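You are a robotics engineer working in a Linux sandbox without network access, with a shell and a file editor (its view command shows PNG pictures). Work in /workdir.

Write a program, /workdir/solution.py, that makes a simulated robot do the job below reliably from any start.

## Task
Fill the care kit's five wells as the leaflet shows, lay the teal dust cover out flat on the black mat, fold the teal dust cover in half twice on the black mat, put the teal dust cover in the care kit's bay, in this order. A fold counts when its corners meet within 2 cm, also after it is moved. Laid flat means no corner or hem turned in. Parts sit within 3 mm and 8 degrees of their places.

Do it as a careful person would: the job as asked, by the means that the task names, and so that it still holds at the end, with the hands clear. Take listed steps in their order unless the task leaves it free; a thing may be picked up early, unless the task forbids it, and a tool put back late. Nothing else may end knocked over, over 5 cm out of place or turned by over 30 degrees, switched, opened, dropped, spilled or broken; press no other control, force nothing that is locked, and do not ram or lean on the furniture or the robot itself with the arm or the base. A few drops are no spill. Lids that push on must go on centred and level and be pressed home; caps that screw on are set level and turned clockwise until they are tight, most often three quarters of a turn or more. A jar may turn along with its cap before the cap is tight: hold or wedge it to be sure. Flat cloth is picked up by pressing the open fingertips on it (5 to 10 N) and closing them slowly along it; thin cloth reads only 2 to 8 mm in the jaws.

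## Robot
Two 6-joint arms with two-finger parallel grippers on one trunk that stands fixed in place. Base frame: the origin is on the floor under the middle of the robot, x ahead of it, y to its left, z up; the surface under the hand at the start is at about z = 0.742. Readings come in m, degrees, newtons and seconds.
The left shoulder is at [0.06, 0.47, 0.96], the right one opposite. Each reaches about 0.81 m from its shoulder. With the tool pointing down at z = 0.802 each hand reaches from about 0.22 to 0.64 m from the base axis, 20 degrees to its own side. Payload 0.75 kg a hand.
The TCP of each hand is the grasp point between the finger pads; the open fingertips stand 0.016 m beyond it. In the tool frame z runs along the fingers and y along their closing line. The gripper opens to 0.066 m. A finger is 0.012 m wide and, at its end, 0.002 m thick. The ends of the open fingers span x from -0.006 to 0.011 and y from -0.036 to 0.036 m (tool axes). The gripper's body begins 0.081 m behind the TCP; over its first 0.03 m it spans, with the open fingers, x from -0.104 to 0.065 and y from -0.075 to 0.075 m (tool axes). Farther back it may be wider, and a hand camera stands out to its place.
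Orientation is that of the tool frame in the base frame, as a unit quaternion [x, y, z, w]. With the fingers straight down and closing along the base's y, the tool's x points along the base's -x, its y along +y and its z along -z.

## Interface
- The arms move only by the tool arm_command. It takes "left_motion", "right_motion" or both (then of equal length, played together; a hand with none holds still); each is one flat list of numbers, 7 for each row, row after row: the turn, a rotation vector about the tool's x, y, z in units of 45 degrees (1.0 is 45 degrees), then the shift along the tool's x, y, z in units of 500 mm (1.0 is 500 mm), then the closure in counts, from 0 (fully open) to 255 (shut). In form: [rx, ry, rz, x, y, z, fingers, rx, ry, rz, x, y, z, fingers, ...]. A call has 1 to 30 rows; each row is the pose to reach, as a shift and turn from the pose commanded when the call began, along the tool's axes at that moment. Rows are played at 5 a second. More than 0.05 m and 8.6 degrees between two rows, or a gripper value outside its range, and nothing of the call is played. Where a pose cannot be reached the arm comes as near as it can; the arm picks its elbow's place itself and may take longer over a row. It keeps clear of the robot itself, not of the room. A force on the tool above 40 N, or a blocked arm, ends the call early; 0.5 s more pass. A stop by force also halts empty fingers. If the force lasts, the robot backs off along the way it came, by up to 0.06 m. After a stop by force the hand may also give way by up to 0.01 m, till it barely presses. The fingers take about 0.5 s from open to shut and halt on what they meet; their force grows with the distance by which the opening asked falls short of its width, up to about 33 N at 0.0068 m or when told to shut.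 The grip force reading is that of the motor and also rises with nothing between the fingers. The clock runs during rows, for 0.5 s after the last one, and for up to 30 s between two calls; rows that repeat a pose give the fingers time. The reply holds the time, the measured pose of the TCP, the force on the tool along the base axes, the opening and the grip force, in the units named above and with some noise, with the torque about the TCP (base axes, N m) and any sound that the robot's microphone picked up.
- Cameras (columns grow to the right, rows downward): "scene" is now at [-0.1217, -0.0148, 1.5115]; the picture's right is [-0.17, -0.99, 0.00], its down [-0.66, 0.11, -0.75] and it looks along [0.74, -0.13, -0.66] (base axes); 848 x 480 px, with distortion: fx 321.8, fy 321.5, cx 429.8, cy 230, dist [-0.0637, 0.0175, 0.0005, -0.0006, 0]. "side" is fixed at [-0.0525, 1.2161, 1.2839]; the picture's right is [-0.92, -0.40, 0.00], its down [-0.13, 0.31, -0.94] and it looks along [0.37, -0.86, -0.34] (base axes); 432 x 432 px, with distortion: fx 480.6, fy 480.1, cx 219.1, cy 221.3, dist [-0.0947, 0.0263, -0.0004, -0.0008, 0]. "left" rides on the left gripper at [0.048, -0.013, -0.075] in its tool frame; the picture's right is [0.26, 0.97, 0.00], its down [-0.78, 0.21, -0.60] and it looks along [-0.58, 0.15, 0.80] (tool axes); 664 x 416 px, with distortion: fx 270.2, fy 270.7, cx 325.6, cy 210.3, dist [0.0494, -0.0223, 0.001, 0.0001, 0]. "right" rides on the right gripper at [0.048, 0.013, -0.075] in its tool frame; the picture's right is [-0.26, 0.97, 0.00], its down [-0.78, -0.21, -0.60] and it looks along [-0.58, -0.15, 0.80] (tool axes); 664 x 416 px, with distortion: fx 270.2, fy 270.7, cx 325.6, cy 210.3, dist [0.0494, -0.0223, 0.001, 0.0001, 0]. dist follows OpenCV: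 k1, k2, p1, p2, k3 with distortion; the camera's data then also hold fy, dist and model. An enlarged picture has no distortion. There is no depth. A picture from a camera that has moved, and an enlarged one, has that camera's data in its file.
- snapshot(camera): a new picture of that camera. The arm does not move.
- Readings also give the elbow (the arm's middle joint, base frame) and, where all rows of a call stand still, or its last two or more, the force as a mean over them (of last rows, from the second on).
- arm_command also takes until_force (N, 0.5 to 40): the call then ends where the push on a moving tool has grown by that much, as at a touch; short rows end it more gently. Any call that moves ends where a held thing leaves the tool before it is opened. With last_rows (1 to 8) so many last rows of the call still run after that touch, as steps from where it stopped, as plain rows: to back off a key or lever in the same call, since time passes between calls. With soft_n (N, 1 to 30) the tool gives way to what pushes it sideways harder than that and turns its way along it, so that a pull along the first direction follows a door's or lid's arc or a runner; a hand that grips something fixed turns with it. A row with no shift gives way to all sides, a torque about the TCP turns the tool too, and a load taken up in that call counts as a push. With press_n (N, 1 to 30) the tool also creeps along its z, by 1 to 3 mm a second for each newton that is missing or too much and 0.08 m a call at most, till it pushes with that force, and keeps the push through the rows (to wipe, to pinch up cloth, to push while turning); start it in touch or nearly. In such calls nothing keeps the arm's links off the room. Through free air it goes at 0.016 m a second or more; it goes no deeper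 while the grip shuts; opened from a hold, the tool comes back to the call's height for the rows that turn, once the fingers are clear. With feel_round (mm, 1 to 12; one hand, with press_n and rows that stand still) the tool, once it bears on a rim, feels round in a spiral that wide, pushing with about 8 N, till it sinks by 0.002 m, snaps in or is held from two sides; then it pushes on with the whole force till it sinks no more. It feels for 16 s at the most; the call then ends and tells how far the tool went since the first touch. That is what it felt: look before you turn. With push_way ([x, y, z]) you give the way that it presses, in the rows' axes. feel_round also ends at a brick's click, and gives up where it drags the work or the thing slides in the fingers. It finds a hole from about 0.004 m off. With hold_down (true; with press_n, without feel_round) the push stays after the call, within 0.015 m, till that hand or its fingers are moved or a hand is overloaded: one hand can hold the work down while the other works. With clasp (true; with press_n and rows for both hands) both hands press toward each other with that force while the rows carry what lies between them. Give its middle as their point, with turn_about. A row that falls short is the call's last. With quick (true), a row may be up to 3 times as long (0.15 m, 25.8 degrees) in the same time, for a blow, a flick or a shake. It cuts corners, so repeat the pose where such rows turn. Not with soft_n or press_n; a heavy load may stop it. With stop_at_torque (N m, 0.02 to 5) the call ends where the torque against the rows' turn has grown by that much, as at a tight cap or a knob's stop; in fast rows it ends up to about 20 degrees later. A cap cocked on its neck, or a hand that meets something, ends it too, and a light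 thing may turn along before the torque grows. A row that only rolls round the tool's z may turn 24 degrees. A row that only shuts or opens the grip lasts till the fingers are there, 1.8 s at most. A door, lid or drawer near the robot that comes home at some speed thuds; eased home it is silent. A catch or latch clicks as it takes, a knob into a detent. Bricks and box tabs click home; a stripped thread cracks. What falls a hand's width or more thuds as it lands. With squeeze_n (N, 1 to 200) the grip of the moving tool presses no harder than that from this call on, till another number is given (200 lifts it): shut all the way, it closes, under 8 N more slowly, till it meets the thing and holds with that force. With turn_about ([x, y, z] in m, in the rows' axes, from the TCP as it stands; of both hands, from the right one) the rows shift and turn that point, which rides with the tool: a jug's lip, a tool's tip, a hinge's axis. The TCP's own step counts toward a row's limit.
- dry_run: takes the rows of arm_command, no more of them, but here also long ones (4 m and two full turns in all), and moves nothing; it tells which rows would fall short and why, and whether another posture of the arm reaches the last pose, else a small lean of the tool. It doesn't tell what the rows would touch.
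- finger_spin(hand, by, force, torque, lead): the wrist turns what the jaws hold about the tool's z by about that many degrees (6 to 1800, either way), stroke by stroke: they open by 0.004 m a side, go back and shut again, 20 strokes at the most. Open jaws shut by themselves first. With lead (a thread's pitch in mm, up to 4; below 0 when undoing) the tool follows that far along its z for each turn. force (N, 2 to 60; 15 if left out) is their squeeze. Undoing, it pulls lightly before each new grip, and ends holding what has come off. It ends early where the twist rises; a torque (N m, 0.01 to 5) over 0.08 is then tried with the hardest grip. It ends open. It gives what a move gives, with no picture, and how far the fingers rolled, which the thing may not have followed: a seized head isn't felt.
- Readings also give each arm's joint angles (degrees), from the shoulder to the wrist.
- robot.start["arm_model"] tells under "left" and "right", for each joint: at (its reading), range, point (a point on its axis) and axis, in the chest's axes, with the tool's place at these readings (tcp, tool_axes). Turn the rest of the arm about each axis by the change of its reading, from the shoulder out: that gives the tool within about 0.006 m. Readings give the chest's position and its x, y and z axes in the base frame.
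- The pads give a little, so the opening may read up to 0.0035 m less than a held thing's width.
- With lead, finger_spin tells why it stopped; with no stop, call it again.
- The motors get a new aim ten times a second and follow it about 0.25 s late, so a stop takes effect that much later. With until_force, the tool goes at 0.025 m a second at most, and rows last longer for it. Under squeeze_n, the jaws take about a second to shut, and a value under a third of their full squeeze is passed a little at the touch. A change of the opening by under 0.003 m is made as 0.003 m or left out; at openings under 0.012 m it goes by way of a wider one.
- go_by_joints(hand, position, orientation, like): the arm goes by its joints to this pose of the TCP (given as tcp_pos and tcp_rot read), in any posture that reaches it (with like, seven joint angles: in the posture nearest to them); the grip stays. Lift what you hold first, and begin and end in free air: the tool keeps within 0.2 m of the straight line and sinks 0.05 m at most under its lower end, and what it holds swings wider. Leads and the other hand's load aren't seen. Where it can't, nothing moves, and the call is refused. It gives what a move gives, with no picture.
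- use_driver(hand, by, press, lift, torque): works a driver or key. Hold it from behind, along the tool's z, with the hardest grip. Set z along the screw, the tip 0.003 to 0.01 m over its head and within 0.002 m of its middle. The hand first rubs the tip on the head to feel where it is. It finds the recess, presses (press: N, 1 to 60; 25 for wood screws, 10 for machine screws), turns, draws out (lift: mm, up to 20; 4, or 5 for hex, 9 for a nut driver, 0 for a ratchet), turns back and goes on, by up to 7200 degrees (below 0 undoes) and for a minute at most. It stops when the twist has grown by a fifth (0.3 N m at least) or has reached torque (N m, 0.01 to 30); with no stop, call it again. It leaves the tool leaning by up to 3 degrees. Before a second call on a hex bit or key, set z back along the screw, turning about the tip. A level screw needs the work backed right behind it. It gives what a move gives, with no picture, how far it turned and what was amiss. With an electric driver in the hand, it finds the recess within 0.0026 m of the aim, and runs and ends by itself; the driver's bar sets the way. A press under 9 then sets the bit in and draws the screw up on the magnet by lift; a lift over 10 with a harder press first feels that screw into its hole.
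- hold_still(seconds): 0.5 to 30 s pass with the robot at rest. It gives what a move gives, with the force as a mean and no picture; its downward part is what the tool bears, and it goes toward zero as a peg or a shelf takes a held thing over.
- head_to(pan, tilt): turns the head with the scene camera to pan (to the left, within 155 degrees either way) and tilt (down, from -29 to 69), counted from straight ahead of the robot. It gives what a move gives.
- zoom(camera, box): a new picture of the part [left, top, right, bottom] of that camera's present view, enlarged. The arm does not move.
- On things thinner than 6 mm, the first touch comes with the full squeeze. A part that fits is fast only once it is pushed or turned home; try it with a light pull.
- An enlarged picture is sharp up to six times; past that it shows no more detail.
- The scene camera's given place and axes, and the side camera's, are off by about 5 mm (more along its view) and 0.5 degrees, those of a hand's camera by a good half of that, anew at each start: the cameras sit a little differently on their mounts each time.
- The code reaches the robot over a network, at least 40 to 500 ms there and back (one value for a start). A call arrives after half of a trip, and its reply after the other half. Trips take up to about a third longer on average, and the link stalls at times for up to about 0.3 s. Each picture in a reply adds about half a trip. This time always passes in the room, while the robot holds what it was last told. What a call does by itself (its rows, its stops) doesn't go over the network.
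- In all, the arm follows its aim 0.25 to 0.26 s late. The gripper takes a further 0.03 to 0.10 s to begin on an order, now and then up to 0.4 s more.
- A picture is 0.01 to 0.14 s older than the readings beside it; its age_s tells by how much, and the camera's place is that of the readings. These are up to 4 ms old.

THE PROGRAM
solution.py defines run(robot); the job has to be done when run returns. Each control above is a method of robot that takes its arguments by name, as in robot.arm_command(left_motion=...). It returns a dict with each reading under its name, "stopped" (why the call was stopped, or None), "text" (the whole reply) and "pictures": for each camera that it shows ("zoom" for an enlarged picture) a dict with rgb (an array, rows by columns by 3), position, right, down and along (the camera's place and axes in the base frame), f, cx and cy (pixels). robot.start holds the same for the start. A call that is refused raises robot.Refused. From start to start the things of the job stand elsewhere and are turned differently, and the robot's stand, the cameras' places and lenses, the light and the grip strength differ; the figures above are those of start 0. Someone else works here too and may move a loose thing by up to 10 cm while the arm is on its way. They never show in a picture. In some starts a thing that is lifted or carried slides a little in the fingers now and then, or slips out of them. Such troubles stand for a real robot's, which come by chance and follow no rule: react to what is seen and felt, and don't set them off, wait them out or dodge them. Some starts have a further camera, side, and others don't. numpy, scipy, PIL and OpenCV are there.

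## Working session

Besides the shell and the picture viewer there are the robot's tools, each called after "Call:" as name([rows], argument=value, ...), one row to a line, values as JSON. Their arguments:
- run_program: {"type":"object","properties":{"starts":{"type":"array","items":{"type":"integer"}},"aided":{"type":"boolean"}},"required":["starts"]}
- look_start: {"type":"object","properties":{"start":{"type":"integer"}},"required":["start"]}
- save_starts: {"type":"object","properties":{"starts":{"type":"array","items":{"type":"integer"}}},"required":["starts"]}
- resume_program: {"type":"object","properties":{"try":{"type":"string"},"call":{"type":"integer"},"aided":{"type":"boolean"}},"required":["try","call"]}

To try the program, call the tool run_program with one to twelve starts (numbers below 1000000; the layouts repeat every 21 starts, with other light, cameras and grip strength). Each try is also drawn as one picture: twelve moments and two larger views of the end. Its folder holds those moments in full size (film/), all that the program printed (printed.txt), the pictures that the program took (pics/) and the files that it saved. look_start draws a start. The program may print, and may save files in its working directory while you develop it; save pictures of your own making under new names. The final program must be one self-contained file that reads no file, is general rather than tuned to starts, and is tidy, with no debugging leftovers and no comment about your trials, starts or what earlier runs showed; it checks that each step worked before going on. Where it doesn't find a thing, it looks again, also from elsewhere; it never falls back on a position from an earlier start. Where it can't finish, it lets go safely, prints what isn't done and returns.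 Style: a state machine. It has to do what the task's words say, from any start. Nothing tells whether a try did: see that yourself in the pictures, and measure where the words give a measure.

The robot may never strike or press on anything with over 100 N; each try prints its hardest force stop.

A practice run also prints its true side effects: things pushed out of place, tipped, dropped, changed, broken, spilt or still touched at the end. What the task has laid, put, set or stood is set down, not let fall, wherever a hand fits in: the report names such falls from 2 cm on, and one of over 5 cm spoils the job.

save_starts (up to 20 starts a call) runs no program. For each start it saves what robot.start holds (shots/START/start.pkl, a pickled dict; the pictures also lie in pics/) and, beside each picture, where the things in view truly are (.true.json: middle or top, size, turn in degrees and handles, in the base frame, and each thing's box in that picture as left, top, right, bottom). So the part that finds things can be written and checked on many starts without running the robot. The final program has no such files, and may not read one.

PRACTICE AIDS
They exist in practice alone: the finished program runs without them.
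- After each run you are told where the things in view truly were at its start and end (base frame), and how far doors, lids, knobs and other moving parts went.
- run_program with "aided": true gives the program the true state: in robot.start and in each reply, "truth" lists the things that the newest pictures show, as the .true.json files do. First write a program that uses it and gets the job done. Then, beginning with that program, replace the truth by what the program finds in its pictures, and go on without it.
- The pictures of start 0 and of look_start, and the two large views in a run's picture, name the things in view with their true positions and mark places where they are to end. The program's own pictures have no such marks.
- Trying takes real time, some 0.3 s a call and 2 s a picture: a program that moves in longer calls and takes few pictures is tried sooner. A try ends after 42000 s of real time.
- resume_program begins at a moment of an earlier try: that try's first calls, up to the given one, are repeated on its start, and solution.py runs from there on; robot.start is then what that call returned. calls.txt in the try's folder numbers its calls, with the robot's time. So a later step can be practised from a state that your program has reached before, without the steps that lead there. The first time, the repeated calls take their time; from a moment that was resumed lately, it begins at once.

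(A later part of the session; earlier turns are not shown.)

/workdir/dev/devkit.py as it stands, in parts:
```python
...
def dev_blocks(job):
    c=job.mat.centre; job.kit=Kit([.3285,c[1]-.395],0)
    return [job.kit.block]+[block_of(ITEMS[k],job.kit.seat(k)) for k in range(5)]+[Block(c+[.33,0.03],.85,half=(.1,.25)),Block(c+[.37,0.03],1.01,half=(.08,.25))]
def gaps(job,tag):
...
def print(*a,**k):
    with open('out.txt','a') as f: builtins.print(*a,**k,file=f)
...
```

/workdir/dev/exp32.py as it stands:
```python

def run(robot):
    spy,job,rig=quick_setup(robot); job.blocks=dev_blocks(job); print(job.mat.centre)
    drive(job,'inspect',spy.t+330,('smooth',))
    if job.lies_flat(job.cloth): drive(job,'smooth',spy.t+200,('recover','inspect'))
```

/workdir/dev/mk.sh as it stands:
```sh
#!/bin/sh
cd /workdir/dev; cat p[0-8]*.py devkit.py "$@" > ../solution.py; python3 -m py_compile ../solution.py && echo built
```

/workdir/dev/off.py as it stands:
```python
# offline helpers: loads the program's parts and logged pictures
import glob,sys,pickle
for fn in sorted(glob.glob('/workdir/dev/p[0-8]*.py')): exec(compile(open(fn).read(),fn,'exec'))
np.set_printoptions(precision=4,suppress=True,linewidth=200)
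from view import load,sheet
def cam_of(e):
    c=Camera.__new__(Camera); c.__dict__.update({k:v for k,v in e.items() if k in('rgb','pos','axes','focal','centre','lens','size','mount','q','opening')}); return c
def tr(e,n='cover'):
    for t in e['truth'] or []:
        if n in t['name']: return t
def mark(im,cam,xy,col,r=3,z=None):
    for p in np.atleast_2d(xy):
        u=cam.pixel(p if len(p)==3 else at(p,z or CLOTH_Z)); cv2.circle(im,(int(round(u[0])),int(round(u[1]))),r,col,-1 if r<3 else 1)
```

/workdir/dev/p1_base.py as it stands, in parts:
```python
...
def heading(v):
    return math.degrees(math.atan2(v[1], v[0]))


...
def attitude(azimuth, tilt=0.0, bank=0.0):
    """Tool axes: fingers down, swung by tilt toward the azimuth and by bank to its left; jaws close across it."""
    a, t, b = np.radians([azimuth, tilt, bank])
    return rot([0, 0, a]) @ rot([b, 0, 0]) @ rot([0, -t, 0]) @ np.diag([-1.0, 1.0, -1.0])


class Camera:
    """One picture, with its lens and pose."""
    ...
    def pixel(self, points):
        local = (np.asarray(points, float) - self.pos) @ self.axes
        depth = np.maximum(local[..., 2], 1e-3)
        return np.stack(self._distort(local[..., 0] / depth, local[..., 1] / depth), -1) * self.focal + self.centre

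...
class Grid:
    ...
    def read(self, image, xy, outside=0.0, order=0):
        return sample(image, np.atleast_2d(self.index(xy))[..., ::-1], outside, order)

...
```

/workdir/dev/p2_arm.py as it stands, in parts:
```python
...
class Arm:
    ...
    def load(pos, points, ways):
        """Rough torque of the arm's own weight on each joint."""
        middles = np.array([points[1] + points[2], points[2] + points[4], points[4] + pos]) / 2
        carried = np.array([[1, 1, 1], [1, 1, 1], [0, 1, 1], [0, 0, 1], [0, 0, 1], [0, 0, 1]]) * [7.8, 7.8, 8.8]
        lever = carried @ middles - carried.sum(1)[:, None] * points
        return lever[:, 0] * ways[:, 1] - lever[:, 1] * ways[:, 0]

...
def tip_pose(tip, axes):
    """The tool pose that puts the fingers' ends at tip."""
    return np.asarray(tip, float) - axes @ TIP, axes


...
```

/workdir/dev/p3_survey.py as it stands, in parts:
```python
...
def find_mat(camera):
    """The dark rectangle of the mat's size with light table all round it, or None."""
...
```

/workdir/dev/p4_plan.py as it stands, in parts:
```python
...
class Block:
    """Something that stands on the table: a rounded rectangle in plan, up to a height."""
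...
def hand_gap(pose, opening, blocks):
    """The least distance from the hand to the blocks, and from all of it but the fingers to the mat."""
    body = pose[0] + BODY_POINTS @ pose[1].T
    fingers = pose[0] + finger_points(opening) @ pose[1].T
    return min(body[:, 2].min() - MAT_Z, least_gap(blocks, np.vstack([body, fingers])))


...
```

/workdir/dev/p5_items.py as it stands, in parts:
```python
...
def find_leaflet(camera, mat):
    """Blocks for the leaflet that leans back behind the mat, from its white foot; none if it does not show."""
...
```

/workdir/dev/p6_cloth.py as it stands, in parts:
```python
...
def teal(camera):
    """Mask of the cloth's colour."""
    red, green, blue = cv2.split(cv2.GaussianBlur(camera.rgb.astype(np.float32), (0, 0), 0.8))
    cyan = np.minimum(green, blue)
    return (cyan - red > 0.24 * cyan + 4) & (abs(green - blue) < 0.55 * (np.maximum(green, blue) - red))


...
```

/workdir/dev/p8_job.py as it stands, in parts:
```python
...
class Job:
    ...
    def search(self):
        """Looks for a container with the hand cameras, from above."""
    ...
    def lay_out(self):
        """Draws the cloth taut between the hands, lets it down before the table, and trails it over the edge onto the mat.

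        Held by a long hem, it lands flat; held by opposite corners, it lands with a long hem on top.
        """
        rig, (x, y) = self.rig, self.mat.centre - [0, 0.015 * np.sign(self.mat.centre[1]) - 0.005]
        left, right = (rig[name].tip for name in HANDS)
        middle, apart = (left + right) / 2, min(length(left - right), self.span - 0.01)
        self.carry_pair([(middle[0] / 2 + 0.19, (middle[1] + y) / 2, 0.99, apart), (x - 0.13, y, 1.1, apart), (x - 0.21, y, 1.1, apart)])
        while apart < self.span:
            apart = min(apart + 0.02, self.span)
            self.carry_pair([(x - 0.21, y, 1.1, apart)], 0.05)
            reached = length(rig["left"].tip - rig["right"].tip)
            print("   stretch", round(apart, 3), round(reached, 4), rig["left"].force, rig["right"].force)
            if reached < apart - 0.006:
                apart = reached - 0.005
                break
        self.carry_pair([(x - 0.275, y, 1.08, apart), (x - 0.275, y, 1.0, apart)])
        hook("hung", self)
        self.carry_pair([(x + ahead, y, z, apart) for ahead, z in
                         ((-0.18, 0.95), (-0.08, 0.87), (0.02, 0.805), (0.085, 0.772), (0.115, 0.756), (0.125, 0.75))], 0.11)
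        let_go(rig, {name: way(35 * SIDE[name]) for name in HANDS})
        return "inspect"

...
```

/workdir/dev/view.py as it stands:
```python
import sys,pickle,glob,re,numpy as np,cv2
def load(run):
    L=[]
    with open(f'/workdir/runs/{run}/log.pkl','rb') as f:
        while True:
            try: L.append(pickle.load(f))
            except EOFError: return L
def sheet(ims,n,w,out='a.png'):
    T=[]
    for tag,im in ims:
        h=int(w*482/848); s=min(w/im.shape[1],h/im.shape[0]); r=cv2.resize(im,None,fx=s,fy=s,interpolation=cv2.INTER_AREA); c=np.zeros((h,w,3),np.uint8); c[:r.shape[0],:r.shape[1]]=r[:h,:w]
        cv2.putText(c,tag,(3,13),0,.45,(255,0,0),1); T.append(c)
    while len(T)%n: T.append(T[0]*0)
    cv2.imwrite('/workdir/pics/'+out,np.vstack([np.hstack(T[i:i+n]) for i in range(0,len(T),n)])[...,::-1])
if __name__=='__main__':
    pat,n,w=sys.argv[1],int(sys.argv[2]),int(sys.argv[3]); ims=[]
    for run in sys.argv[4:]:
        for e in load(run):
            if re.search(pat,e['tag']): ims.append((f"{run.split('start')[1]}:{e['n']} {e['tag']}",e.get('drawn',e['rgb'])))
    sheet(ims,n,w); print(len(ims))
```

```bash
cd /workdir/dev; python3 - <<'EOF'
from off import *
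for n in range(21):
    st=pickle.load(open(f'/workdir/shots/{n}/start.pkl','rb')); cam=Camera(st['pictures']['scene']); mat=find_mat(cam)
    if mat is None: print(n,'no mat'); continue
    L=find_leaflet(cam,mat); c=mat.centre
    g=[min(hand_gap(tip_pose([c[0]+dx,c[1]+s*.22,.745],attitude(az,0)),.03,L) for s in(-1,1) for az in(-45,0,45)) for dx in(.125,.14)]
    print(n,(L[0].centre-c-L[0].axes[0]*L[0].half[0]).round(3) if L else None,L and round(heading(L[0].axes[0])),np.round(g,3))
EOF
grep -il leaflet /workdir/runs/0[3-6]*/printed.txt | head
```

```text
0 [0.218 0.176] 4 [0. 0.]
1 [0.247 0.139] -4 [0.023 0.008]
2 [ 0.234 -0.002] 0 [0.006 0.   ]
3 [0.224 0.136] -2 [0. 0.]
4 None [] [0.079 0.079]
5 [0.243 0.058] -2 [0.02  0.005]
6 [0.266 0.11 ] 13 [0.008 0.   ]
7 [0.278 0.086] -11 [0.033 0.021]
8 [0.279 0.122] -9 [0.056 0.047]
9 [0.267 0.175] -11 [0.043 0.029]
10 [0.232 0.11 ] 4 [0. 0.]
11 [0.301 0.122] -6 [0.069 0.058]
12 None [] [0.079 0.079]
13 [0.248 0.156] 13 [0.001 0.   ]
14 [0.267 0.097] 0 [0.039 0.024]
15 [0.259 0.133] 2 [0.027 0.012]
16 [0.232 0.064] 2 [0. 0.]
17 [0.263 0.154] -8 [0.041 0.026]
18 None [] [0.079 0.079]
19 [0.275 0.102] -9 [0.045 0.036]
20 [0.271 0.092] 2 [0.038 0.023]
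```

```bash
cd /workdir/dev; python3 - <<'EOF'
s=open('p8_job.py').read()
s=s.replace("((-0.18, 0.95), (-0.08, 0.87), (0.02, 0.805), (0.085, 0.772), (0.115, 0.756), (0.125, 0.75))","((-0.18, 0.95), (-0.08, 0.865), (0.02, 0.8), (0.075, 0.77), (0.103, 0.756), (0.112, 0.75))")
open('p8_job.py','w').write(s)
s=open('devkit.py').read()
s=s.replace("+[Block(c+[.33,0.03],.85,half=(.1,.25)),Block(c+[.37,0.03],1.01,half=(.08,.25))]","+(find_leaflet(job.rig.head,job.mat) or [Block(c+[.33,0.03],.85,half=(.1,.25)),Block(c+[.37,0.03],1.01,half=(.08,.25))])")
open('devkit.py','w').write(s)
EOF
./mk.sh exp32.py
```

```text
built
```

Call:
run_program(starts=[1,3,4,5,6,8,9,11], aided=true)

```text
start 1: the program ran to its end; ended at 369 s after 159 calls; force stops 0; side effects: none; picture: runs/064_start1/film.png
truly, at the start (base frame, m): small grease tub middle [0.551, 0.331, 0.765], turned -171.0 degrees; oil dropper bottle middle [0.507, 0.396, 0.789], turned 150.0 degrees; spare tap tube middle [0.313, 0.494, 0.784], turned -66.0 degrees; push grease gun middle [0.388, 0.386, 0.789], turned -175.0 degrees; fuse vial middle [0.573, 0.502, 0.768], turned -5.0 degrees; teal dust cover middle [0.497, 0.06, 0.762], its own corners [[0.512, 0.115, 0.743], [0.608, 0.097, 0.743], [0.414, 0.062, 0.754], [0.345, 0.026, 0.743]], 21% lying open; black mat top [0.48, 0.07, 0.742], turned -90.0 degrees; care kit's bay top [0.515, -0.325, 0.744], turned -90.0 degrees; care kit case middle [0.482, -0.325, 0.757], turned -90.0 degrees
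truly, at the end (base frame, m): small grease tub middle [0.553, 0.333, 0.765], turned -172.0 degrees; oil dropper bottle middle [0.507, 0.396, 0.789], turned 150.0 degrees; spare tap tube middle [0.313, 0.494, 0.784], turned -66.0 degrees; push grease gun middle [0.388, 0.386, 0.789], turned -175.0 degrees; fuse vial middle [0.573, 0.502, 0.768], turned -5.0 degrees; teal dust cover middle [0.494, -0.321, 0.749], its own corners [[0.576, -0.229, 0.762], [0.505, -0.3, 0.747], [0.561, -0.222, 0.775], [0.565, -0.223, 0.77]], 26% lying open; black mat top [0.48, 0.07, 0.742], turned -90.0 degrees; care kit's bay top [0.517, -0.336, 0.744], turned -92.0 degrees; care kit case middle [0.484, -0.335, 0.757], turned -92.0 degrees

start 3: the program ran to its end; ended at 270 s after 123 calls; force stops 0; side effects: none; picture: runs/064_start3/film.png
truly, at the start (base frame, m): small grease tub middle [0.44, 0.466, 0.764], turned 74.0 degrees; oil dropper bottle middle [0.327, 0.223, 0.789], turned 61.0 degrees; spare tap tube middle [0.359, 0.294, 0.784], turned -77.0 degrees; push grease gun middle [0.532, 0.251, 0.789], turned 36.0 degrees; fuse vial middle [0.407, 0.275, 0.768], turned -98.0 degrees; teal dust cover middle [0.46, -0.152, 0.767], its own corners [[0.502, -0.112, 0.743], [0.579, -0.156, 0.743], [0.43, -0.1, 0.767], [0.304, -0.143, 0.743]], 20% lying open; black mat top [0.48, -0.08, 0.742], turned -90.0 degrees; care kit's bay top [0.515, -0.475, 0.744], turned -90.0 degrees
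truly, at the end (base frame, m): small grease tub middle [0.44, 0.466, 0.764], turned 74.0 degrees; oil dropper bottle middle [0.327, 0.223, 0.789], turned 61.0 degrees; spare tap tube middle [0.359, 0.294, 0.784], turned -77.0 degrees; push grease gun middle [0.532, 0.25, 0.789], turned 37.0 degrees; fuse vial middle [0.407, 0.275, 0.768], turned -98.0 degrees; teal dust cover middle [0.486, -0.485, 0.749], its own corners [[0.554, -0.374, 0.745], [0.554, -0.375, 0.756], [0.535, -0.372, 0.756], [0.555, -0.389, 0.753]], 25% lying open; black mat top [0.48, -0.08, 0.742], turned -90.0 degrees; care kit's bay top [0.515, -0.475, 0.744], turned -90.0 degrees; care kit case middle [0.482, -0.475, 0.757], turned -90.0 degrees

start 4: the program ran to its end; ended at 356 s after 140 calls; force stops 0; side effects: none; picture: runs/064_start4/film.png
truly, at the start (base frame, m): small grease tub middle [0.618, 0.352, 0.764], turned -72.0 degrees; oil dropper bottle middle [0.356, 0.219, 0.789], turned 28.0 degrees; spare tap tube middle [0.398, 0.281, 0.784], turned -112.0 degrees; push grease gun middle [0.501, 0.252, 0.789], turned -107.0 degrees; fuse vial middle [0.628, 0.201, 0.768], turned 5.0 degrees; teal dust cover middle [0.516, -0.122, 0.766], its own corners [[0.553, -0.078, 0.743], [0.619, -0.152, 0.745], [0.474, -0.091, 0.777], [0.375, -0.097, 0.743]], 18% lying open; black mat top [0.48, -0.08, 0.742], turned -90.0 degrees; care kit's bay top [0.515, -0.475, 0.744], turned -90.0 degrees
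truly, at the end (base frame, m): small grease tub middle [0.618, 0.352, 0.764], turned -72.0 degrees; oil dropper bottle middle [0.356, 0.219, 0.789], turned 28.0 degrees; spare tap tube middle [0.398, 0.281, 0.784], turned -112.0 degrees; push grease gun middle [0.501, 0.252, 0.789], turned -107.0 degrees; fuse vial middle [0.628, 0.201, 0.768], turned 5.0 degrees; teal dust cover middle [0.488, -0.466, 0.748], its own corners [[0.558, -0.36, 0.755], [0.547, -0.365, 0.773], [0.536, -0.36, 0.772], [0.547, -0.405, 0.75]], 26% lying open; black mat top [0.48, -0.08, 0.742], turned -90.0 degrees; care kit's bay top [0.515, -0.475, 0.744], turned -90.0 degrees; care kit case middle [0.482, -0.475, 0.757], turned -90.0 degrees

start 5: the program ran to its end; ended at 239 s after 110 calls; force stops 0; side effects: none; picture: runs/064_start5/film.png
truly, at the start (base frame, m): small grease tub middle [0.421, 0.277, 0.764], turned -158.0 degrees; oil dropper bottle middle [0.341, 0.247, 0.789], turned -169.0 degrees; spare tap tube middle [0.401, 0.357, 0.784], turned -85.0 degrees; push grease gun middle [0.429, 0.191, 0.789], turned 27.0 degrees; fuse vial middle [0.29, 0.202, 0.768], turned -23.0 degrees; teal dust cover middle [0.522, -0.07, 0.766], its own corners [[0.559, -0.017, 0.743], [0.627, -0.089, 0.743], [0.496, -0.043, 0.797], [0.359, -0.088, 0.743]], 21% lying open; black mat top [0.48, -0.08, 0.742], turned -90.0 degrees; care kit's bay top [0.515, -0.475, 0.744], turned -90.0 degrees; care kit case middle [0.482, -0.475, 0.757], turned -90.0 degrees
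truly, at the end (base frame, m): small grease tub middle [0.421, 0.277, 0.764], turned -158.0 degrees; oil dropper bottle middle [0.341, 0.247, 0.789], turned -169.0 degrees; spare tap tube middle [0.401, 0.357, 0.784], turned -85.0 degrees; push grease gun middle [0.433, 0.194, 0.789], turned 28.0 degrees; fuse vial middle [0.29, 0.202, 0.768], turned -23.0 degrees; teal dust cover middle [0.469, -0.058, 0.744], its own corners [[0.316, 0.155, 0.745], [0.601, 0.145, 0.765], [0.607, -0.276, 0.746], [0.339, -0.279, 0.743]], 93% lying open; black mat top [0.48, -0.08, 0.742], turned -90.0 degrees; care kit's bay top [0.515, -0.475, 0.744], turned -90.0 degrees; care kit case middle [0.482, -0.475, 0.757], turned -90.0 degrees; care kit leaflet middle [0.817, -0.07, 0.873], turned -93.0 degrees

start 6: the program ran to its end; ended at 369 s after 155 calls; force stops 1, the hardest at 40 N; side effects: none; picture: runs/064_start6/film.png
truly, at the start (base frame, m): small grease tub middle [0.476, 0.448, 0.764], turned -158.0 degrees; oil dropper bottle middle [0.375, 0.445, 0.789], turned -63.0 degrees; spare tap tube middle [0.349, 0.532, 0.784], turned -112.0 degrees; push grease gun middle [0.523, 0.556, 0.789], turned 86.0 degrees; fuse vial middle [0.319, 0.467, 0.768], turned -177.0 degrees; teal dust cover middle [0.497, 0.111, 0.766], its own corners [[0.535, 0.154, 0.743], [0.608, 0.08, 0.745], [0.532, 0.127, 0.809], [0.351, 0.154, 0.743]], 18% lying open; black mat top [0.48, 0.12, 0.742], turned -90.0 degrees; care kit's bay top [0.515, -0.275, 0.744], turned -90.0 degrees; care kit case middle [0.482, -0.275, 0.757], turned -90.0 degrees
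truly, at the end (base frame, m): small grease tub middle [0.476, 0.448, 0.764], turned -158.0 degrees; oil dropper bottle middle [0.375, 0.445, 0.789], turned -63.0 degrees; spare tap tube middle [0.349, 0.532, 0.784], turned -112.0 degrees; push grease gun middle [0.523, 0.556, 0.789], turned 86.0 degrees; fuse vial middle [0.319, 0.467, 0.768], turned -177.0 degrees; teal dust cover middle [0.505, -0.268, 0.749], its own corners [[0.556, -0.168, 0.779], [0.576, -0.175, 0.76], [0.574, -0.17, 0.761], [0.574, -0.17, 0.771]], 25% lying open; black mat top [0.48, 0.12, 0.742], turned -90.0 degrees; care kit's bay top [0.517, -0.284, 0.744], turned -92.0 degrees

start 8: the program ran to its end; ended at 334 s after 141 calls; force stops 0; side effects: none; picture: runs/064_start8/film.png
truly, at the start (base frame, m): small grease tub middle [0.52, 0.424, 0.764], turned 115.0 degrees; oil dropper bottle middle [0.527, 0.607, 0.789], turned 139.0 degrees; spare tap tube middle [0.408, 0.506, 0.784], turned -101.0 degrees; push grease gun middle [0.63, 0.427, 0.789], turned -6.0 degrees; fuse vial middle [0.553, 0.512, 0.768], turned 47.0 degrees; teal dust cover middle [0.485, 0.129, 0.768], its own corners [[0.519, 0.183, 0.743], [0.6, 0.113, 0.743], [0.461, 0.187, 0.775], [0.324, 0.165, 0.743]], 23% lying open; black mat top [0.48, 0.12, 0.742], turned -90.0 degrees; care kit's bay top [0.515, -0.275, 0.744], turned -90.0 degrees; care kit case middle [0.482, -0.275, 0.757], turned -90.0 degrees
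truly, at the end (base frame, m): small grease tub middle [0.52, 0.424, 0.764], turned 115.0 degrees; oil dropper bottle middle [0.527, 0.607, 0.789], turned 139.0 degrees; spare tap tube middle [0.408, 0.506, 0.784], turned -101.0 degrees; push grease gun middle [0.63, 0.427, 0.789], turned -6.0 degrees; fuse vial middle [0.553, 0.512, 0.768], turned 47.0 degrees; teal dust cover middle [0.482, -0.273, 0.751], its own corners [[0.546, -0.179, 0.768], [0.558, -0.239, 0.749], [0.56, -0.174, 0.769], [0.562, -0.176, 0.75]], 25% lying open; black mat top [0.48, 0.12, 0.742], turned -90.0 degrees; care kit's bay top [0.518, -0.287, 0.744], turned -93.0 degrees

start 9: the program ran to its end; ended at 337 s after 135 calls; force stops 0; side effects: none; picture: runs/064_start9/film.png
truly, at the start (base frame, m): small grease tub middle [0.562, 0.521, 0.764], turned -133.0 degrees; oil dropper bottle middle [0.638, 0.433, 0.789], turned -114.0 degrees; spare tap tube middle [0.364, 0.471, 0.784], turned -114.0 degrees; push grease gun middle [0.297, 0.509, 0.789], turned -42.0 degrees; fuse vial middle [0.58, 0.452, 0.768], turned -174.0 degrees; teal dust cover middle [0.523, 0.168, 0.766], its own corners [[0.565, 0.214, 0.743], [0.634, 0.138, 0.743], [0.53, 0.21, 0.81], [0.359, 0.206, 0.743]], 21% lying open; black mat top [0.48, 0.12, 0.742], turned -90.0 degrees; care kit's bay top [0.515, -0.275, 0.744], turned -90.0 degrees; care kit case middle [0.482, -0.275, 0.757], turned -90.0 degrees
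truly, at the end (base frame, m): small grease tub middle [0.562, 0.521, 0.764], turned -133.0 degrees; oil dropper bottle middle [0.638, 0.433, 0.789], turned -114.0 degrees; spare tap tube middle [0.364, 0.471, 0.784], turned -114.0 degrees; push grease gun middle [0.297, 0.509, 0.789], turned -42.0 degrees; fuse vial middle [0.58, 0.452, 0.768], turned -174.0 degrees; teal dust cover middle [0.499, -0.281, 0.749], its own corners [[0.576, -0.198, 0.758], [0.535, -0.224, 0.747], [0.592, -0.175, 0.745], [0.56, -0.17, 0.752]], 28% lying open; black mat top [0.48, 0.12, 0.742], turned -90.0 degrees; care kit's bay top [0.518, -0.284, 0.744], turned -92.0 degrees

start 11: the program ran to its end; ended at 186 s after 86 calls; force stops 0; side effects: none; picture: runs/064_start11/film.png
truly, at the start (base frame, m): small grease tub middle [0.707, 0.328, 0.764], turned -119.0 degrees; oil dropper bottle middle [0.485, 0.231, 0.789], turned -80.0 degrees; spare tap tube middle [0.289, 0.318, 0.784], turned -93.0 degrees; push grease gun middle [0.511, 0.304, 0.789], turned 8.0 degrees; fuse vial middle [0.359, 0.369, 0.768], turned -63.0 degrees; teal dust cover middle [0.508, -0.102, 0.765], its own corners [[0.541, -0.051, 0.743], [0.619, -0.117, 0.745], [0.497, -0.064, 0.794], [0.35, -0.084, 0.743]], 20% lying open; black mat top [0.48, -0.08, 0.742], turned -90.0 degrees; care kit's bay top [0.515, -0.475, 0.744], turned -90.0 degrees
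truly, at the end (base frame, m): small grease tub middle [0.707, 0.328, 0.764], turned -119.0 degrees; oil dropper bottle middle [0.486, 0.226, 0.789], turned -85.0 degrees; spare tap tube middle [0.289, 0.318, 0.784], turned -93.0 degrees; push grease gun middle [0.511, 0.304, 0.789], turned 8.0 degrees; fuse vial middle [0.359, 0.369, 0.768], turned -63.0 degrees; teal dust cover middle [0.491, -0.474, 0.748], its own corners [[0.561, -0.372, 0.747], [0.564, -0.367, 0.745], [0.568, -0.383, 0.747], [0.509, -0.435, 0.747]], 26% lying open; black mat top [0.48, -0.08, 0.742], turned -90.0 degrees; care kit's bay top [0.515, -0.475, 0.744], turned -90.0 degrees; care kit case middle [0.482, -0.475, 0.757], turned -90.0 degrees
```

```bash
cd /workdir/runs; for s in 1 3 4 5 6 8 9 11; do echo "######## $s"; grep -E "^== |^G |flat\?|^hems|TROUBLE|SLIP|missed|Error|stopped|JIB" 064_start$s/out.txt | grep -v "held thing" | cut -c1-190 | sed -e 's/np.float64//g' | awk '/^== STATE/{printf "%s(%s) ",$3,$4; next} {print}' | grep -vE "G (ridge|hanging|smoothed|half)" ; done 2>&1 | head -150
```

```text
######## 1
inspect(7) hems []
pick_up(8) trail(14) take_tail(17) lay_out(24) inspect(35) hems [(0.68), (1.39), (1.7)]
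lay_out(45) inspect(53) hems [(1.53), (1.69), (2.91)]
pick_up(59) trail(65) take_tail(68) lay_out(76) inspect(84) hems [(0.9), (1.64)]
lay_out(93) inspect(102) flat? 1.032 [ 0.021 -0.018  0.017 -0.006] [ 0.004 -0.008 -0.004  0.003] [0.165 0.223]
== END smooth 104 244.4
flat? 1.032 [ 0.021 -0.018  0.017 -0.006] [ 0.004 -0.008 -0.004  0.003] [0.165 0.223]
G laid      n123 t291 top 0.767 rel [[1, -220, 4], [-1, -213, 19], [2, 217, 2], [-2, 216, 1]] max 436 plan 436 sides [ 17 429   3 435] w [2.4, 2.4]
G laid      n131 t304 top 0.802 rel [[-8, -212, 3], [-5, -206, 18], [5, 210, 2], [7, 209, 1]] max 421 plan 421 sides [ 16 416   2 420] w [2.4, 2.4]
fold_twice(134) G one held  n136 t309 top 0.803 rel [[-8, -212, 3], [-4, -207, 18], [6, 209, 2], [8, 209, 1]] max 421 plan 421 sides [ 16 416   2 421] w [49.7, 2.4]
  JIB tip [111  91 131] corners [[160, 81, 1], [126, 51, 5], [137, 209, 2], [139, 209, 1]]
  JIB tip [  5 199  19] corners [[139, 202, 12], [75, 123, 3], [136, 210, 2], [139, 209, 1]]
stow(143) G packet    n145 t336 top 0.762 rel [[18, 16, 12], [-47, -63, 3], [13, 24, 2], [16, 23, 1]] max 107 plan 107 sides [103 106   3  13] w [0.0, 45.1]
G scooped   n151 t355 top 0.799 rel [[18, 15, 11], [-47, -62, 3], [13, 24, 2], [16, 23, 1]] max 106 plan 106 sides [101 105   3  13] w [0.0, 7.7]
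G laid      n152 t361 top 0.775 rel [[24, 15, 20], [-47, -56, 5], [9, 21, 33], [13, 20, 28]] max 102 plan 100 sides [102  99   6  14] w [0.0, 7.7]
G bay       n159 t368 top 0.775 rel [[24, 14, 20], [-47, -56, 5], [9, 21, 33], [13, 20, 28]] max 102 plan 100 sides [102 100   6  15] w [0.0, 24.7]
== END None 159 368.5
######## 3
inspect(7) hems []
pick_up(8) trail(14) take_tail(17) lay_out(24) inspect(34) hems [(0.62), (1.71)]
lay_out(43) inspect(51) hems [(0.29), (0.66)]
lay_out(62) inspect(69) flat? 1.022 [ 0.022 -0.011  0.012 -0.005] [ 0.003 -0.002 -0.01   0.002] [0.164 0.234]
== END smooth 75 155.6
flat? 1.022 [ 0.022 -0.011  0.012 -0.005] [ 0.003 -0.002 -0.01   0.002] [0.164 0.234]
G laid      n94 t200 top 0.768 rel [[0, 219, 1], [-2, 216, 18], [3, -217, 3], [0, -218, 2]] max 437 plan 437 sides [ 17 433   3 437] w [2.3, 2.3]
fold_twice(97) G one held  n99 t204 top 0.764 rel [[0, 219, 1], [-1, 216, 18], [1, -217, 3], [-1, -218, 2]] max 437 plan 437 sides [ 17 433   2 437] w [50.6, 2.3]
  JIB tip [112  93 129] corners [[139, 219, 1], [138, 216, 18], [161, 116, 5], [177, 93, 1]]
  JIB tip [  6 199  15] corners [[139, 219, 1], [140, 217, 12], [127, 223, 13], [146, 206, 9]]
stow(106) G packet    n108 t231 top 0.770 rel [[1, 3, 1], [2, 1, 12], [-11, 7, 13], [8, -10, 9]] max 26 plan 25 sides [11 14 26 17] w [0.0, 45.5]
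G scooped   n114 t254 top 0.821 rel [[2, 3, 1], [3, 1, 12], [-11, 7, 13], [7, -11, 9]] max 26 plan 25 sides [11 15 26 17] w [0.0, 3.2]
G laid      n116 t263 top 0.798 rel [[4, 4, 3], [4, 3, 14], [-15, 6, 14], [5, -12, 11]] max 26 plan 26 sides [11 19 26 17] w [0.0, 3.2]
G bay       n123 t270 top 0.773 rel [[4, 4, 3], [4, 3, 14], [-15, 6, 14], [5, -12, 11]] max 26 plan 26 sides [11 19 26 17] w [0.0, 25.3]
== END None 123 269.5
######## 4
inspect(7) hems []
pick_up(8) trail(14) take_tail(17) lay_out(24) inspect(34) hems [(1.08), (1.3), (1.88), (1.92), (2.01), (2.02), (2.07), (2.16), (2.36)]
lay_out(43) inspect(53) hems [(0.21), (2.02), (2.9)]
lay_out(62) inspect(69) hems [(0.23), (0.91)]
lay_out(78) inspect(85) flat? 1.02 [ 0.019 -0.016  0.018 -0.007] [ 0.001 -0.    -0.004  0.005] [0.17  0.241]
== END smooth 87 224.5
flat? 1.02 [ 0.019 -0.016  0.018 -0.007] [ 0.001 -0.    -0.004  0.005] [0.17  0.241]
G laid      n107 t280 top 0.766 rel [[6, 218, 1], [-13, 214, 24], [6, -214, 5], [1, -218, 5]] max 436 plan 436 sides [ 30 429   6 436] w [2.2, 2.4]
fold_twice(110) G one held  n112 t286 top 0.766 rel [[6, 219, 1], [-12, 214, 24], [5, -215, 5], [2, -217, 5]] max 436 plan 436 sides [ 30 430   4 436] w [49.7, 2.4]
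  JIB tip [111  91 126] corners [[138, 223, 1], [120, 217, 24], [158, 120, 1], [167, 61, 14]]
  JIB tip [  3 196  11] corners [[138, 223, 1], [133, 222, 16], [120, 233, 9], [118, 175, 6]]
stow(119) G packet    n125 t320 top 0.768 rel [[11, 10, 1], [6, 9, 16], [-8, 20, 9], [-8, -38, 6]] max 58 plan 58 sides [16 18 58 52] w [0.0, 44.8]
G scooped   n131 t336 top 0.805 rel [[11, 10, 1], [6, 9, 16], [-8, 20, 9], [-8, -38, 6]] max 58 plan 58 sides [16 18 58 52] w [0.0, 7.8]
G laid      n133 t346 top 0.779 rel [[11, 13, 13], [0, 8, 31], [-11, 13, 30], [0, -33, 8]] max 51 plan 46 sides [22 12 51 47] w [0.0, 7.8]
G bay       n140 t355 top 0.773 rel [[11, 13, 13], [0, 8, 31], [-11, 13, 30], [0, -33, 8]] max 51 plan 46 sides [22 12 51 47] w [0.0, 24.8]
== END None 140 354.8
######## 5
inspect(7) hems []
pick_up(8) trail(14) take_tail(17) lay_out(24) inspect(35) hems [(0.54), (1.1), (1.2)]
lay_out(44) inspect(51) flat? 1.007 [ 0.015 -0.019  0.016 -0.011] [-0.001 -0.001 -0.001  0.001] [0.199 0.274]
hems [(0.23), (0.89)]
a pinch missed the dust cover
inspect(63) flat? 0.999 [ 0.006 -0.018  0.016 -0.008] [ 0.011 -0.003 -0.001  0.002] [0.198 0.268]
hems [(0.22), (0.77)]
a pinch missed the dust cover
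inspect(75) flat? 1.002 [ 0.009 -0.018  0.014 -0.009] [ 0.005 -0.003 -0.     0.002] [0.197 0.274]
hems [(0.27), (0.79)]
lay_out(84) inspect(91) flat? 1.025 [ 0.018 -0.016  0.019 -0.005] [ 0.004  0.008 -0.005  0.005] [0.162 0.238]
== END smooth 93 196.5
flat? 1.025 [ 0.018 -0.016  0.019 -0.005] [ 0.004  0.008 -0.005  0.005] [0.162 0.238]
fold_once(99) a pinch missed the dust cover
== END inspect 110 239.3
######## 6
inspect(7) hems []
pick_up(8) trail(14) take_tail(17) lay_out(24) inspect(34) hems [(0.58), (1.89)]
pick_up(36) trail(42) take_tail(45) lay_out(52) inspect(62) hems [(0.95), (1.34), (2.3)]
lay_out(71) inspect(79) flat? 1.035 [ 0.016 -0.01   0.022 -0.007] [0.003 0.004 0.011 0.   ] [0.174 0.251]
hems [(0.28), (1.53)]
lay_out(88) inspect(95) flat? 1.021 [ 0.018 -0.013  0.017 -0.005] [ 0.002 -0.006 -0.001  0.003] [0.163 0.221]
== END smooth 97 244.8
flat? 1.021 [ 0.018 -0.013  0.017 -0.005] [ 0.002 -0.006 -0.001  0.003] [0.163 0.221]
G laid      n117 t293 top 0.766 rel [[-4, -217, 24], [0, -218, 12], [0, 218, 2], [2, 216, 11]] max 436 plan 436 sides [ 13 436  10 432] w [2.3, 2.2]
G laid      n125 t306 top 0.801 rel [[19, -224, 15], [-84, -172, 3], [32, 198, 4], [31, 197, 13]] max 422 plan 422 sides [116 388   9 421] w [2.3, 2.2]
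fold_twice(128) G one held  n130 t311 top 0.802 rel [[18, -224, 15], [-84, -172, 3], [33, 198, 4], [32, 197, 13]] max 422 plan 422 sides [115 388   9 421] w [49.8, 2.2]
  JIB tip [111  94 128] corners [[138, 134, 10], [146, 109, 7], [149, 224, 4], [149, 223, 12]]
  JIB tip [  5 199  16] corners [[131, 234, 3], [147, 202, 6], [149, 224, 1], [150, 224, 3]]
   [stopped] 136 stopped in row 3 (right hand): the force on the tool passed its limit at 40 N (the readings are from after the stop); the commanded pose is now the measured one
stow(137) G packet    n141 t340 top 0.765 rel [[-13, 13, 3], [3, -19, 6], [5, 3, 1], [6, 3, 3]] max 36 plan 36 sides [36 23  2 21] w [0.0, 44.9]
G scooped   n147 t354 top 0.797 rel [[-14, 13, 2], [3, -19, 6], [5, 3, 1], [6, 3, 3]] max 36 plan 36 sides [36 23  2 22] w [0.0, 7.0]
G laid      n148 t361 top 0.779 rel [[-14, 3, 37], [6, -4, 18], [4, 1, 19], [4, 1, 29]] max 28 plan 21 sides [28  5 10 20] w [0.0, 7.0]
G bay       n155 t368 top 0.779 rel [[-14, 3, 37], [6, -4, 18], [4, 1, 19], [4, 1, 29]] max 28 plan 21 sides [28  5 10 20] w [0.0, 25.0]
== END None 155 368.4
######## 8
inspect(7) hems []
pick_up(8) trail(14) take_tail(17) lay_out(24) inspect(35) hems [(0.7), (1.86)]
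pick_up(37) trail(43) take_tail(46) lay_out(53) inspect(63) hems [(0.72), (0.97), (2.36)]
lay_out(72) inspect(79) flat? 1.017 [ 0.017 -0.016  0.009 -0.004] [ 0.004 -0.013 -0.002  0.001] [0.19  0.227]
== END smooth 81 200.8
flat? 1.017 [ 0.017 -0.016  0.009 -0.004] [ 0.004 -0.013 -0.002  0.001] [0.19  0.227]
G laid      n101 t255 top 0.764 rel [[-16, -226, 1], [17, -211, 9], [-3, 224, 16], [2, 212, 8]] max 450 plan 450 sides [ 36 435  15 438] w [2.5, 2.2]
G laid      n109 t268 top 0.799 rel [[-27, -217, 3], [12, -201, 13], [5, 217, 13], [8, 200, 3]] max 435 plan 435 sides [ 43 418  20 418] w [2.2, 2.2]
fold_twice(112) G one held  n114 t274 top 0.799 rel [[-27, -217, 3], [12, -200, 13], [6, 217, 13], [9, 200, 3]] max 435 plan 435 sides [ 44 417  20 419] w [50.5, 2.2]
  JIB tip [110  93 126] corners [[160, 84, 10], [167, 36, 20], [135, 220, 13], [138, 203, 3]]
  JIB tip [  4 202  19] corners [[125, 206, 12], [136, 140, 6], [135, 221, 12], [138, 203, 3]]
stow(121) G packet    n127 t305 top 0.772 rel [[-9, 13, 12], [3, -52, 6], [2, 28, 12], [5, 11, 3]] max 80 plan 80 sides [66 80 19 17] w [0.0, 44.6]
G scooped   n133 t320 top 0.811 rel [[-9, 13, 12], [3, -52, 5], [2, 28, 11], [6, 10, 3]] max 81 plan 81 sides [67 81 20 18] w [0.0, 2.8]
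G laid      n134 t326 top 0.793 rel [[-11, 13, 30], [2, -47, 7], [4, 19, 27], [6, 17, 8]] max 69 plan 66 sides [66 69 19 28] w [0.0, 2.8]
G bay       n141 t333 top 0.774 rel [[-10, 13, 26], [2, -47, 7], [4, 18, 27], [6, 16, 8]] max 68 plan 65 sides [64 68 19 24] w [0.0, 24.8]
== END None 141 333.3
######## 9
inspect(7) hems []
pick_up(8) trail(14) take_tail(17) lay_out(24) inspect(34) hems [(0.7), (1.62)]
pick_up(36) trail(42) take_tail(45) lay_out(52) inspect(61) hems [(0.66), (2.15)]
lay_out(70) inspect(78) flat? 1.007 [-0.    -0.024  0.02  -0.006] [ 0.003 -0.024  0.007  0.003] [0.186 0.229]
== END smooth 80 207.2
flat? 1.007 [-0.    -0.024  0.02  -0.006] [ 0.003 -0.024  0.007  0.003] [0.186 0.229]
G laid      n99 t261 top 0.768 rel [[2, -215, 1], [1, -220, 6], [17, 215, 1], [-20, 221, 1]] max 442 plan 441 sides [  7 435  37 437] w [2.2, 2.2]
G laid      n107 t274 top 0.801 rel [[-9, -211, 3], [-4, -214, 9], [23, 209, 1], [-10, 216, 1]] max 430 plan 430 sides [  8 424  34 427] w [2.2, 2.2]
fold_twice(110) G one held  n112 t280 top 0.801 rel [[-9, -210, 3], [-4, -214, 9], [24, 209, 1], [-10, 216, 1]] max 429 plan 429 sides [  8 423  35 426] w [49.7, 2.2]
  JIB tip [110  93 130] corners [[179, 102, 1], [139, 93, 3], [163, 214, 1], [129, 221, 1]]
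  JIB tip [  7 198  17] corners [[148, 206, 7], [110, 163, 4], [163, 214, 1], [129, 221, 1]]
stow(119) G packet    n121 t308 top 0.776 rel [[9, 7, 7], [-27, -38, 4], [26, 13, 1], [-8, 20, 1]] max 74 plan 74 sides [58 74 35 22] w [0.0, 45.0]
G scooped   n127 t323 top 0.807 rel [[9, 5, 7], [-27, -38, 4], [26, 13, 1], [-8, 20, 1]] max 74 plan 74 sides [56 74 35 23] w [0.0, 8.6]
G laid      n128 t329 top 0.790 rel [[10, -5, 16], [-30, -32, 5], [26, 17, 3], [-6, 22, 10]] max 74 plan 74 sides [49 74 33 32] w [0.0, 8.6]
G bay       n135 t337 top 0.771 rel [[10, -6, 16], [-31, -32, 5], [26, 17, 3], [-6, 22, 10]] max 75 plan 75 sides [50 75 33 33] w [0.0, 24.5]
== END None 135 336.6
######## 11
inspect(7) hems []
pick_up(8) trail(14) take_tail(17) lay_out(24) inspect(36) flat? 1.026 [ 0.01  -0.008  0.021 -0.007] [ 0.001  0.008 -0.003  0.002] [0.166 0.245]
== END smooth 38 78.1
flat? 1.026 [ 0.01  -0.008  0.021 -0.007] [ 0.001  0.008 -0.003  0.002] [0.166 0.245]
G laid      n57 t124 top 0.766 rel [[1, 214, 3], [2, 220, 1], [0, -218, 1], [-2, -216, 12]] max 438 plan 438 sides [  6 438  11 430] w [2.2, 2.2]
fold_twice(60) G one held  n62 t129 top 0.765 rel [[1, 214, 3], [3, 221, 1], [-1, -218, 1], [-3, -216, 12]] max 439 plan 439 sides [  8 439  11 430] w [50.4, 2.2]
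  JIB tip [112  95 131] corners [[137, 213, 3], [139, 220, 1], [171, 113, 2], [124, 107, 5]]
  JIB tip [  7 200  18] corners [[137, 213, 3], [139, 220, 1], [138, 201, 4], [88, 149, 3]]
stow(69) G packet    n71 t156 top 0.768 rel [[11, 17, 3], [13, 24, 1], [13, 5, 4], [-38, -47, 3]] max 87 plan 87 sides [ 8 19 73 81] w [0.0, 44.8]
G scooped   n77 t170 top 0.798 rel [[11, 17, 3], [13, 24, 1], [14, 7, 4], [-38, -47, 3]] max 87 plan 87 sides [ 8 17 75 81] w [0.0, 7.4]
G laid      n79 t179 top 0.778 rel [[11, 17, 5], [13, 22, 3], [17, 6, 5], [-41, -46, 5]] max 87 plan 87 sides [ 6 17 79 82] w [0.0, 7.4]
G bay       n86 t186 top 0.768 rel [[11, 17, 5], [13, 22, 3], [17, 6, 5], [-41, -46, 5]] max 87 plan 87 sides [ 6 17 79 82] w [0.0, 25.3]
== END None 86 185.9
```

```bash
cd /workdir/dev; cat view.py | head -30; cat post.sh; python3 view.py 'packet|^strip$' 4 480 064_start1 064_start3 064_start4 064_start6 064_start8 064_start9 064_start11; ls pics 2>/dev/null ../pics
```

```text
import sys,pickle,glob,re,numpy as np,cv2
def load(run):
    L=[]
    with open(f'/workdir/runs/{run}/log.pkl','rb') as f:
        while True:
            try: L.append(pickle.load(f))
            except EOFError: return L
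def sheet(ims,n,w,out='a.png'):
    T=[]
    for tag,im in ims:
        h=int(w*482/848); s=min(w/im.shape[1],h/im.shape[0]); r=cv2.resize(im,None,fx=s,fy=s,interpolation=cv2.INTER_AREA); c=np.zeros((h,w,3),np.uint8); c[:r.shape[0],:r.shape[1]]=r[:h,:w]
        cv2.putText(c,tag,(3,13),0,.45,(255,0,0),1); T.append(c)
    while len(T)%n: T.append(T[0]*0)
    cv2.imwrite('/workdir/pics/'+out,np.vstack([np.hstack(T[i:i+n]) for i in range(0,len(T),n)])[...,::-1])
if __name__=='__main__':
    pat,n,w=sys.argv[1],int(sys.argv[2]),int(sys.argv[3]); ims=[]
    for run in sys.argv[4:]:
        for e in load(run):
            if re.search(pat,e['tag']): ims.append((f"{run.split('start')[1]}:{e['n']} {e['tag']}",e.get('drawn',e['rgb'])))
    sheet(ims,n,w); print(len(ims))
#!/bin/sh
# post.sh N regex ncols width
cd /workdir; D=$(ls -d runs/*|tail -$1); for d in $D; do echo "## $d"; grep -v "off \[" $d/out.txt | grep -v '^VARIANT\|^resumed\|^L \|^CKPT' | cut -c1-200; done; cd dev; python3 view.py "$2" $3 $4 $(for d in $D; do basename $d; done); date
25
../pics:
a.png
b.png
m0.png
m12.png
m18.png
m6.png
```

```bash
cd /workdir/dev; cat crop.py; cat > pk.py <<'EOF'
# pk.py tagregex ncols width runs... : crops round the cloth, true corners marked
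from off import *
import re
ims=[]
for run in sys.argv[4:]:
    for e in load(run):
        if not re.search(sys.argv[1],e['tag']): continue
        c=cam_of(e); t=tr(e); im=e['rgb'].copy(); m=teal(c); n,lab,st,_=cv2.connectedComponentsWithStats(m.astype(np.uint8)); x,y,w,h=st[1+st[1:,4].argmax(),:4]
        im=np.clip((im/np.percentile(im[m][:,1],98))**1.2*235,0,255).astype(np.uint8); k=3; im=cv2.resize(im,None,fx=k,fy=k,interpolation=cv2.INTER_CUBIC)
        for p,col in zip(t['own_corners'] if t else [],((255,0,0),(255,255,0),(255,0,255),(0,0,255))): u=c.pixel(np.array(p))*k+1; cv2.circle(im,(int(u[0]),int(u[1])),7,col,2)
        ims.append((f"{run.split('start')[1]}:{e['n']} {e['tag']}",im[max(y-10,0)*k:(y+h+10)*k,max(x-10,0)*k:(x+w+10)*k]))
sheet(ims,int(sys.argv[2]),int(sys.argv[3])); print(len(ims))
EOF
python3 pk.py 'packet' 3 620 064_start{1,3,4,6,8,9,11}
```

```text
# crop.py tagregex runs... : corner crops
import view,cv2,numpy as np,sys,re
rows=[]
for r in sys.argv[2:]:
  for e in [e for e in view.load(r) if re.search(sys.argv[1],'%s#%d'%(e['tag'],e['n']))]:
    C=np.array([t for t in e['truth'] if 'cover' in t['name']][0]['own_corners']); im=e['rgb']; row=[]
    for c in C:
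        v=(c-e['pos'])@e['axes']; u=v[:2]/v[2]*e['focal']+e['centre']
        p=cv2.getRectSubPix(im,(110,90),tuple(map(float,u))); p=cv2.resize(p,(385,315),interpolation=cv2.INTER_CUBIC); p=np.clip((p.astype(float))*1.4,0,255).astype('uint8')
        cv2.putText(p,'%s z%d'%(r[4:],(c[2]-.742)*1e3),(5,20),0,.6,(255,0,0),2); row.append(p)
    rows.append(np.hstack(row))
cv2.imwrite('/workdir/pics/a.png',np.vstack(rows)[...,::-1])
7
```

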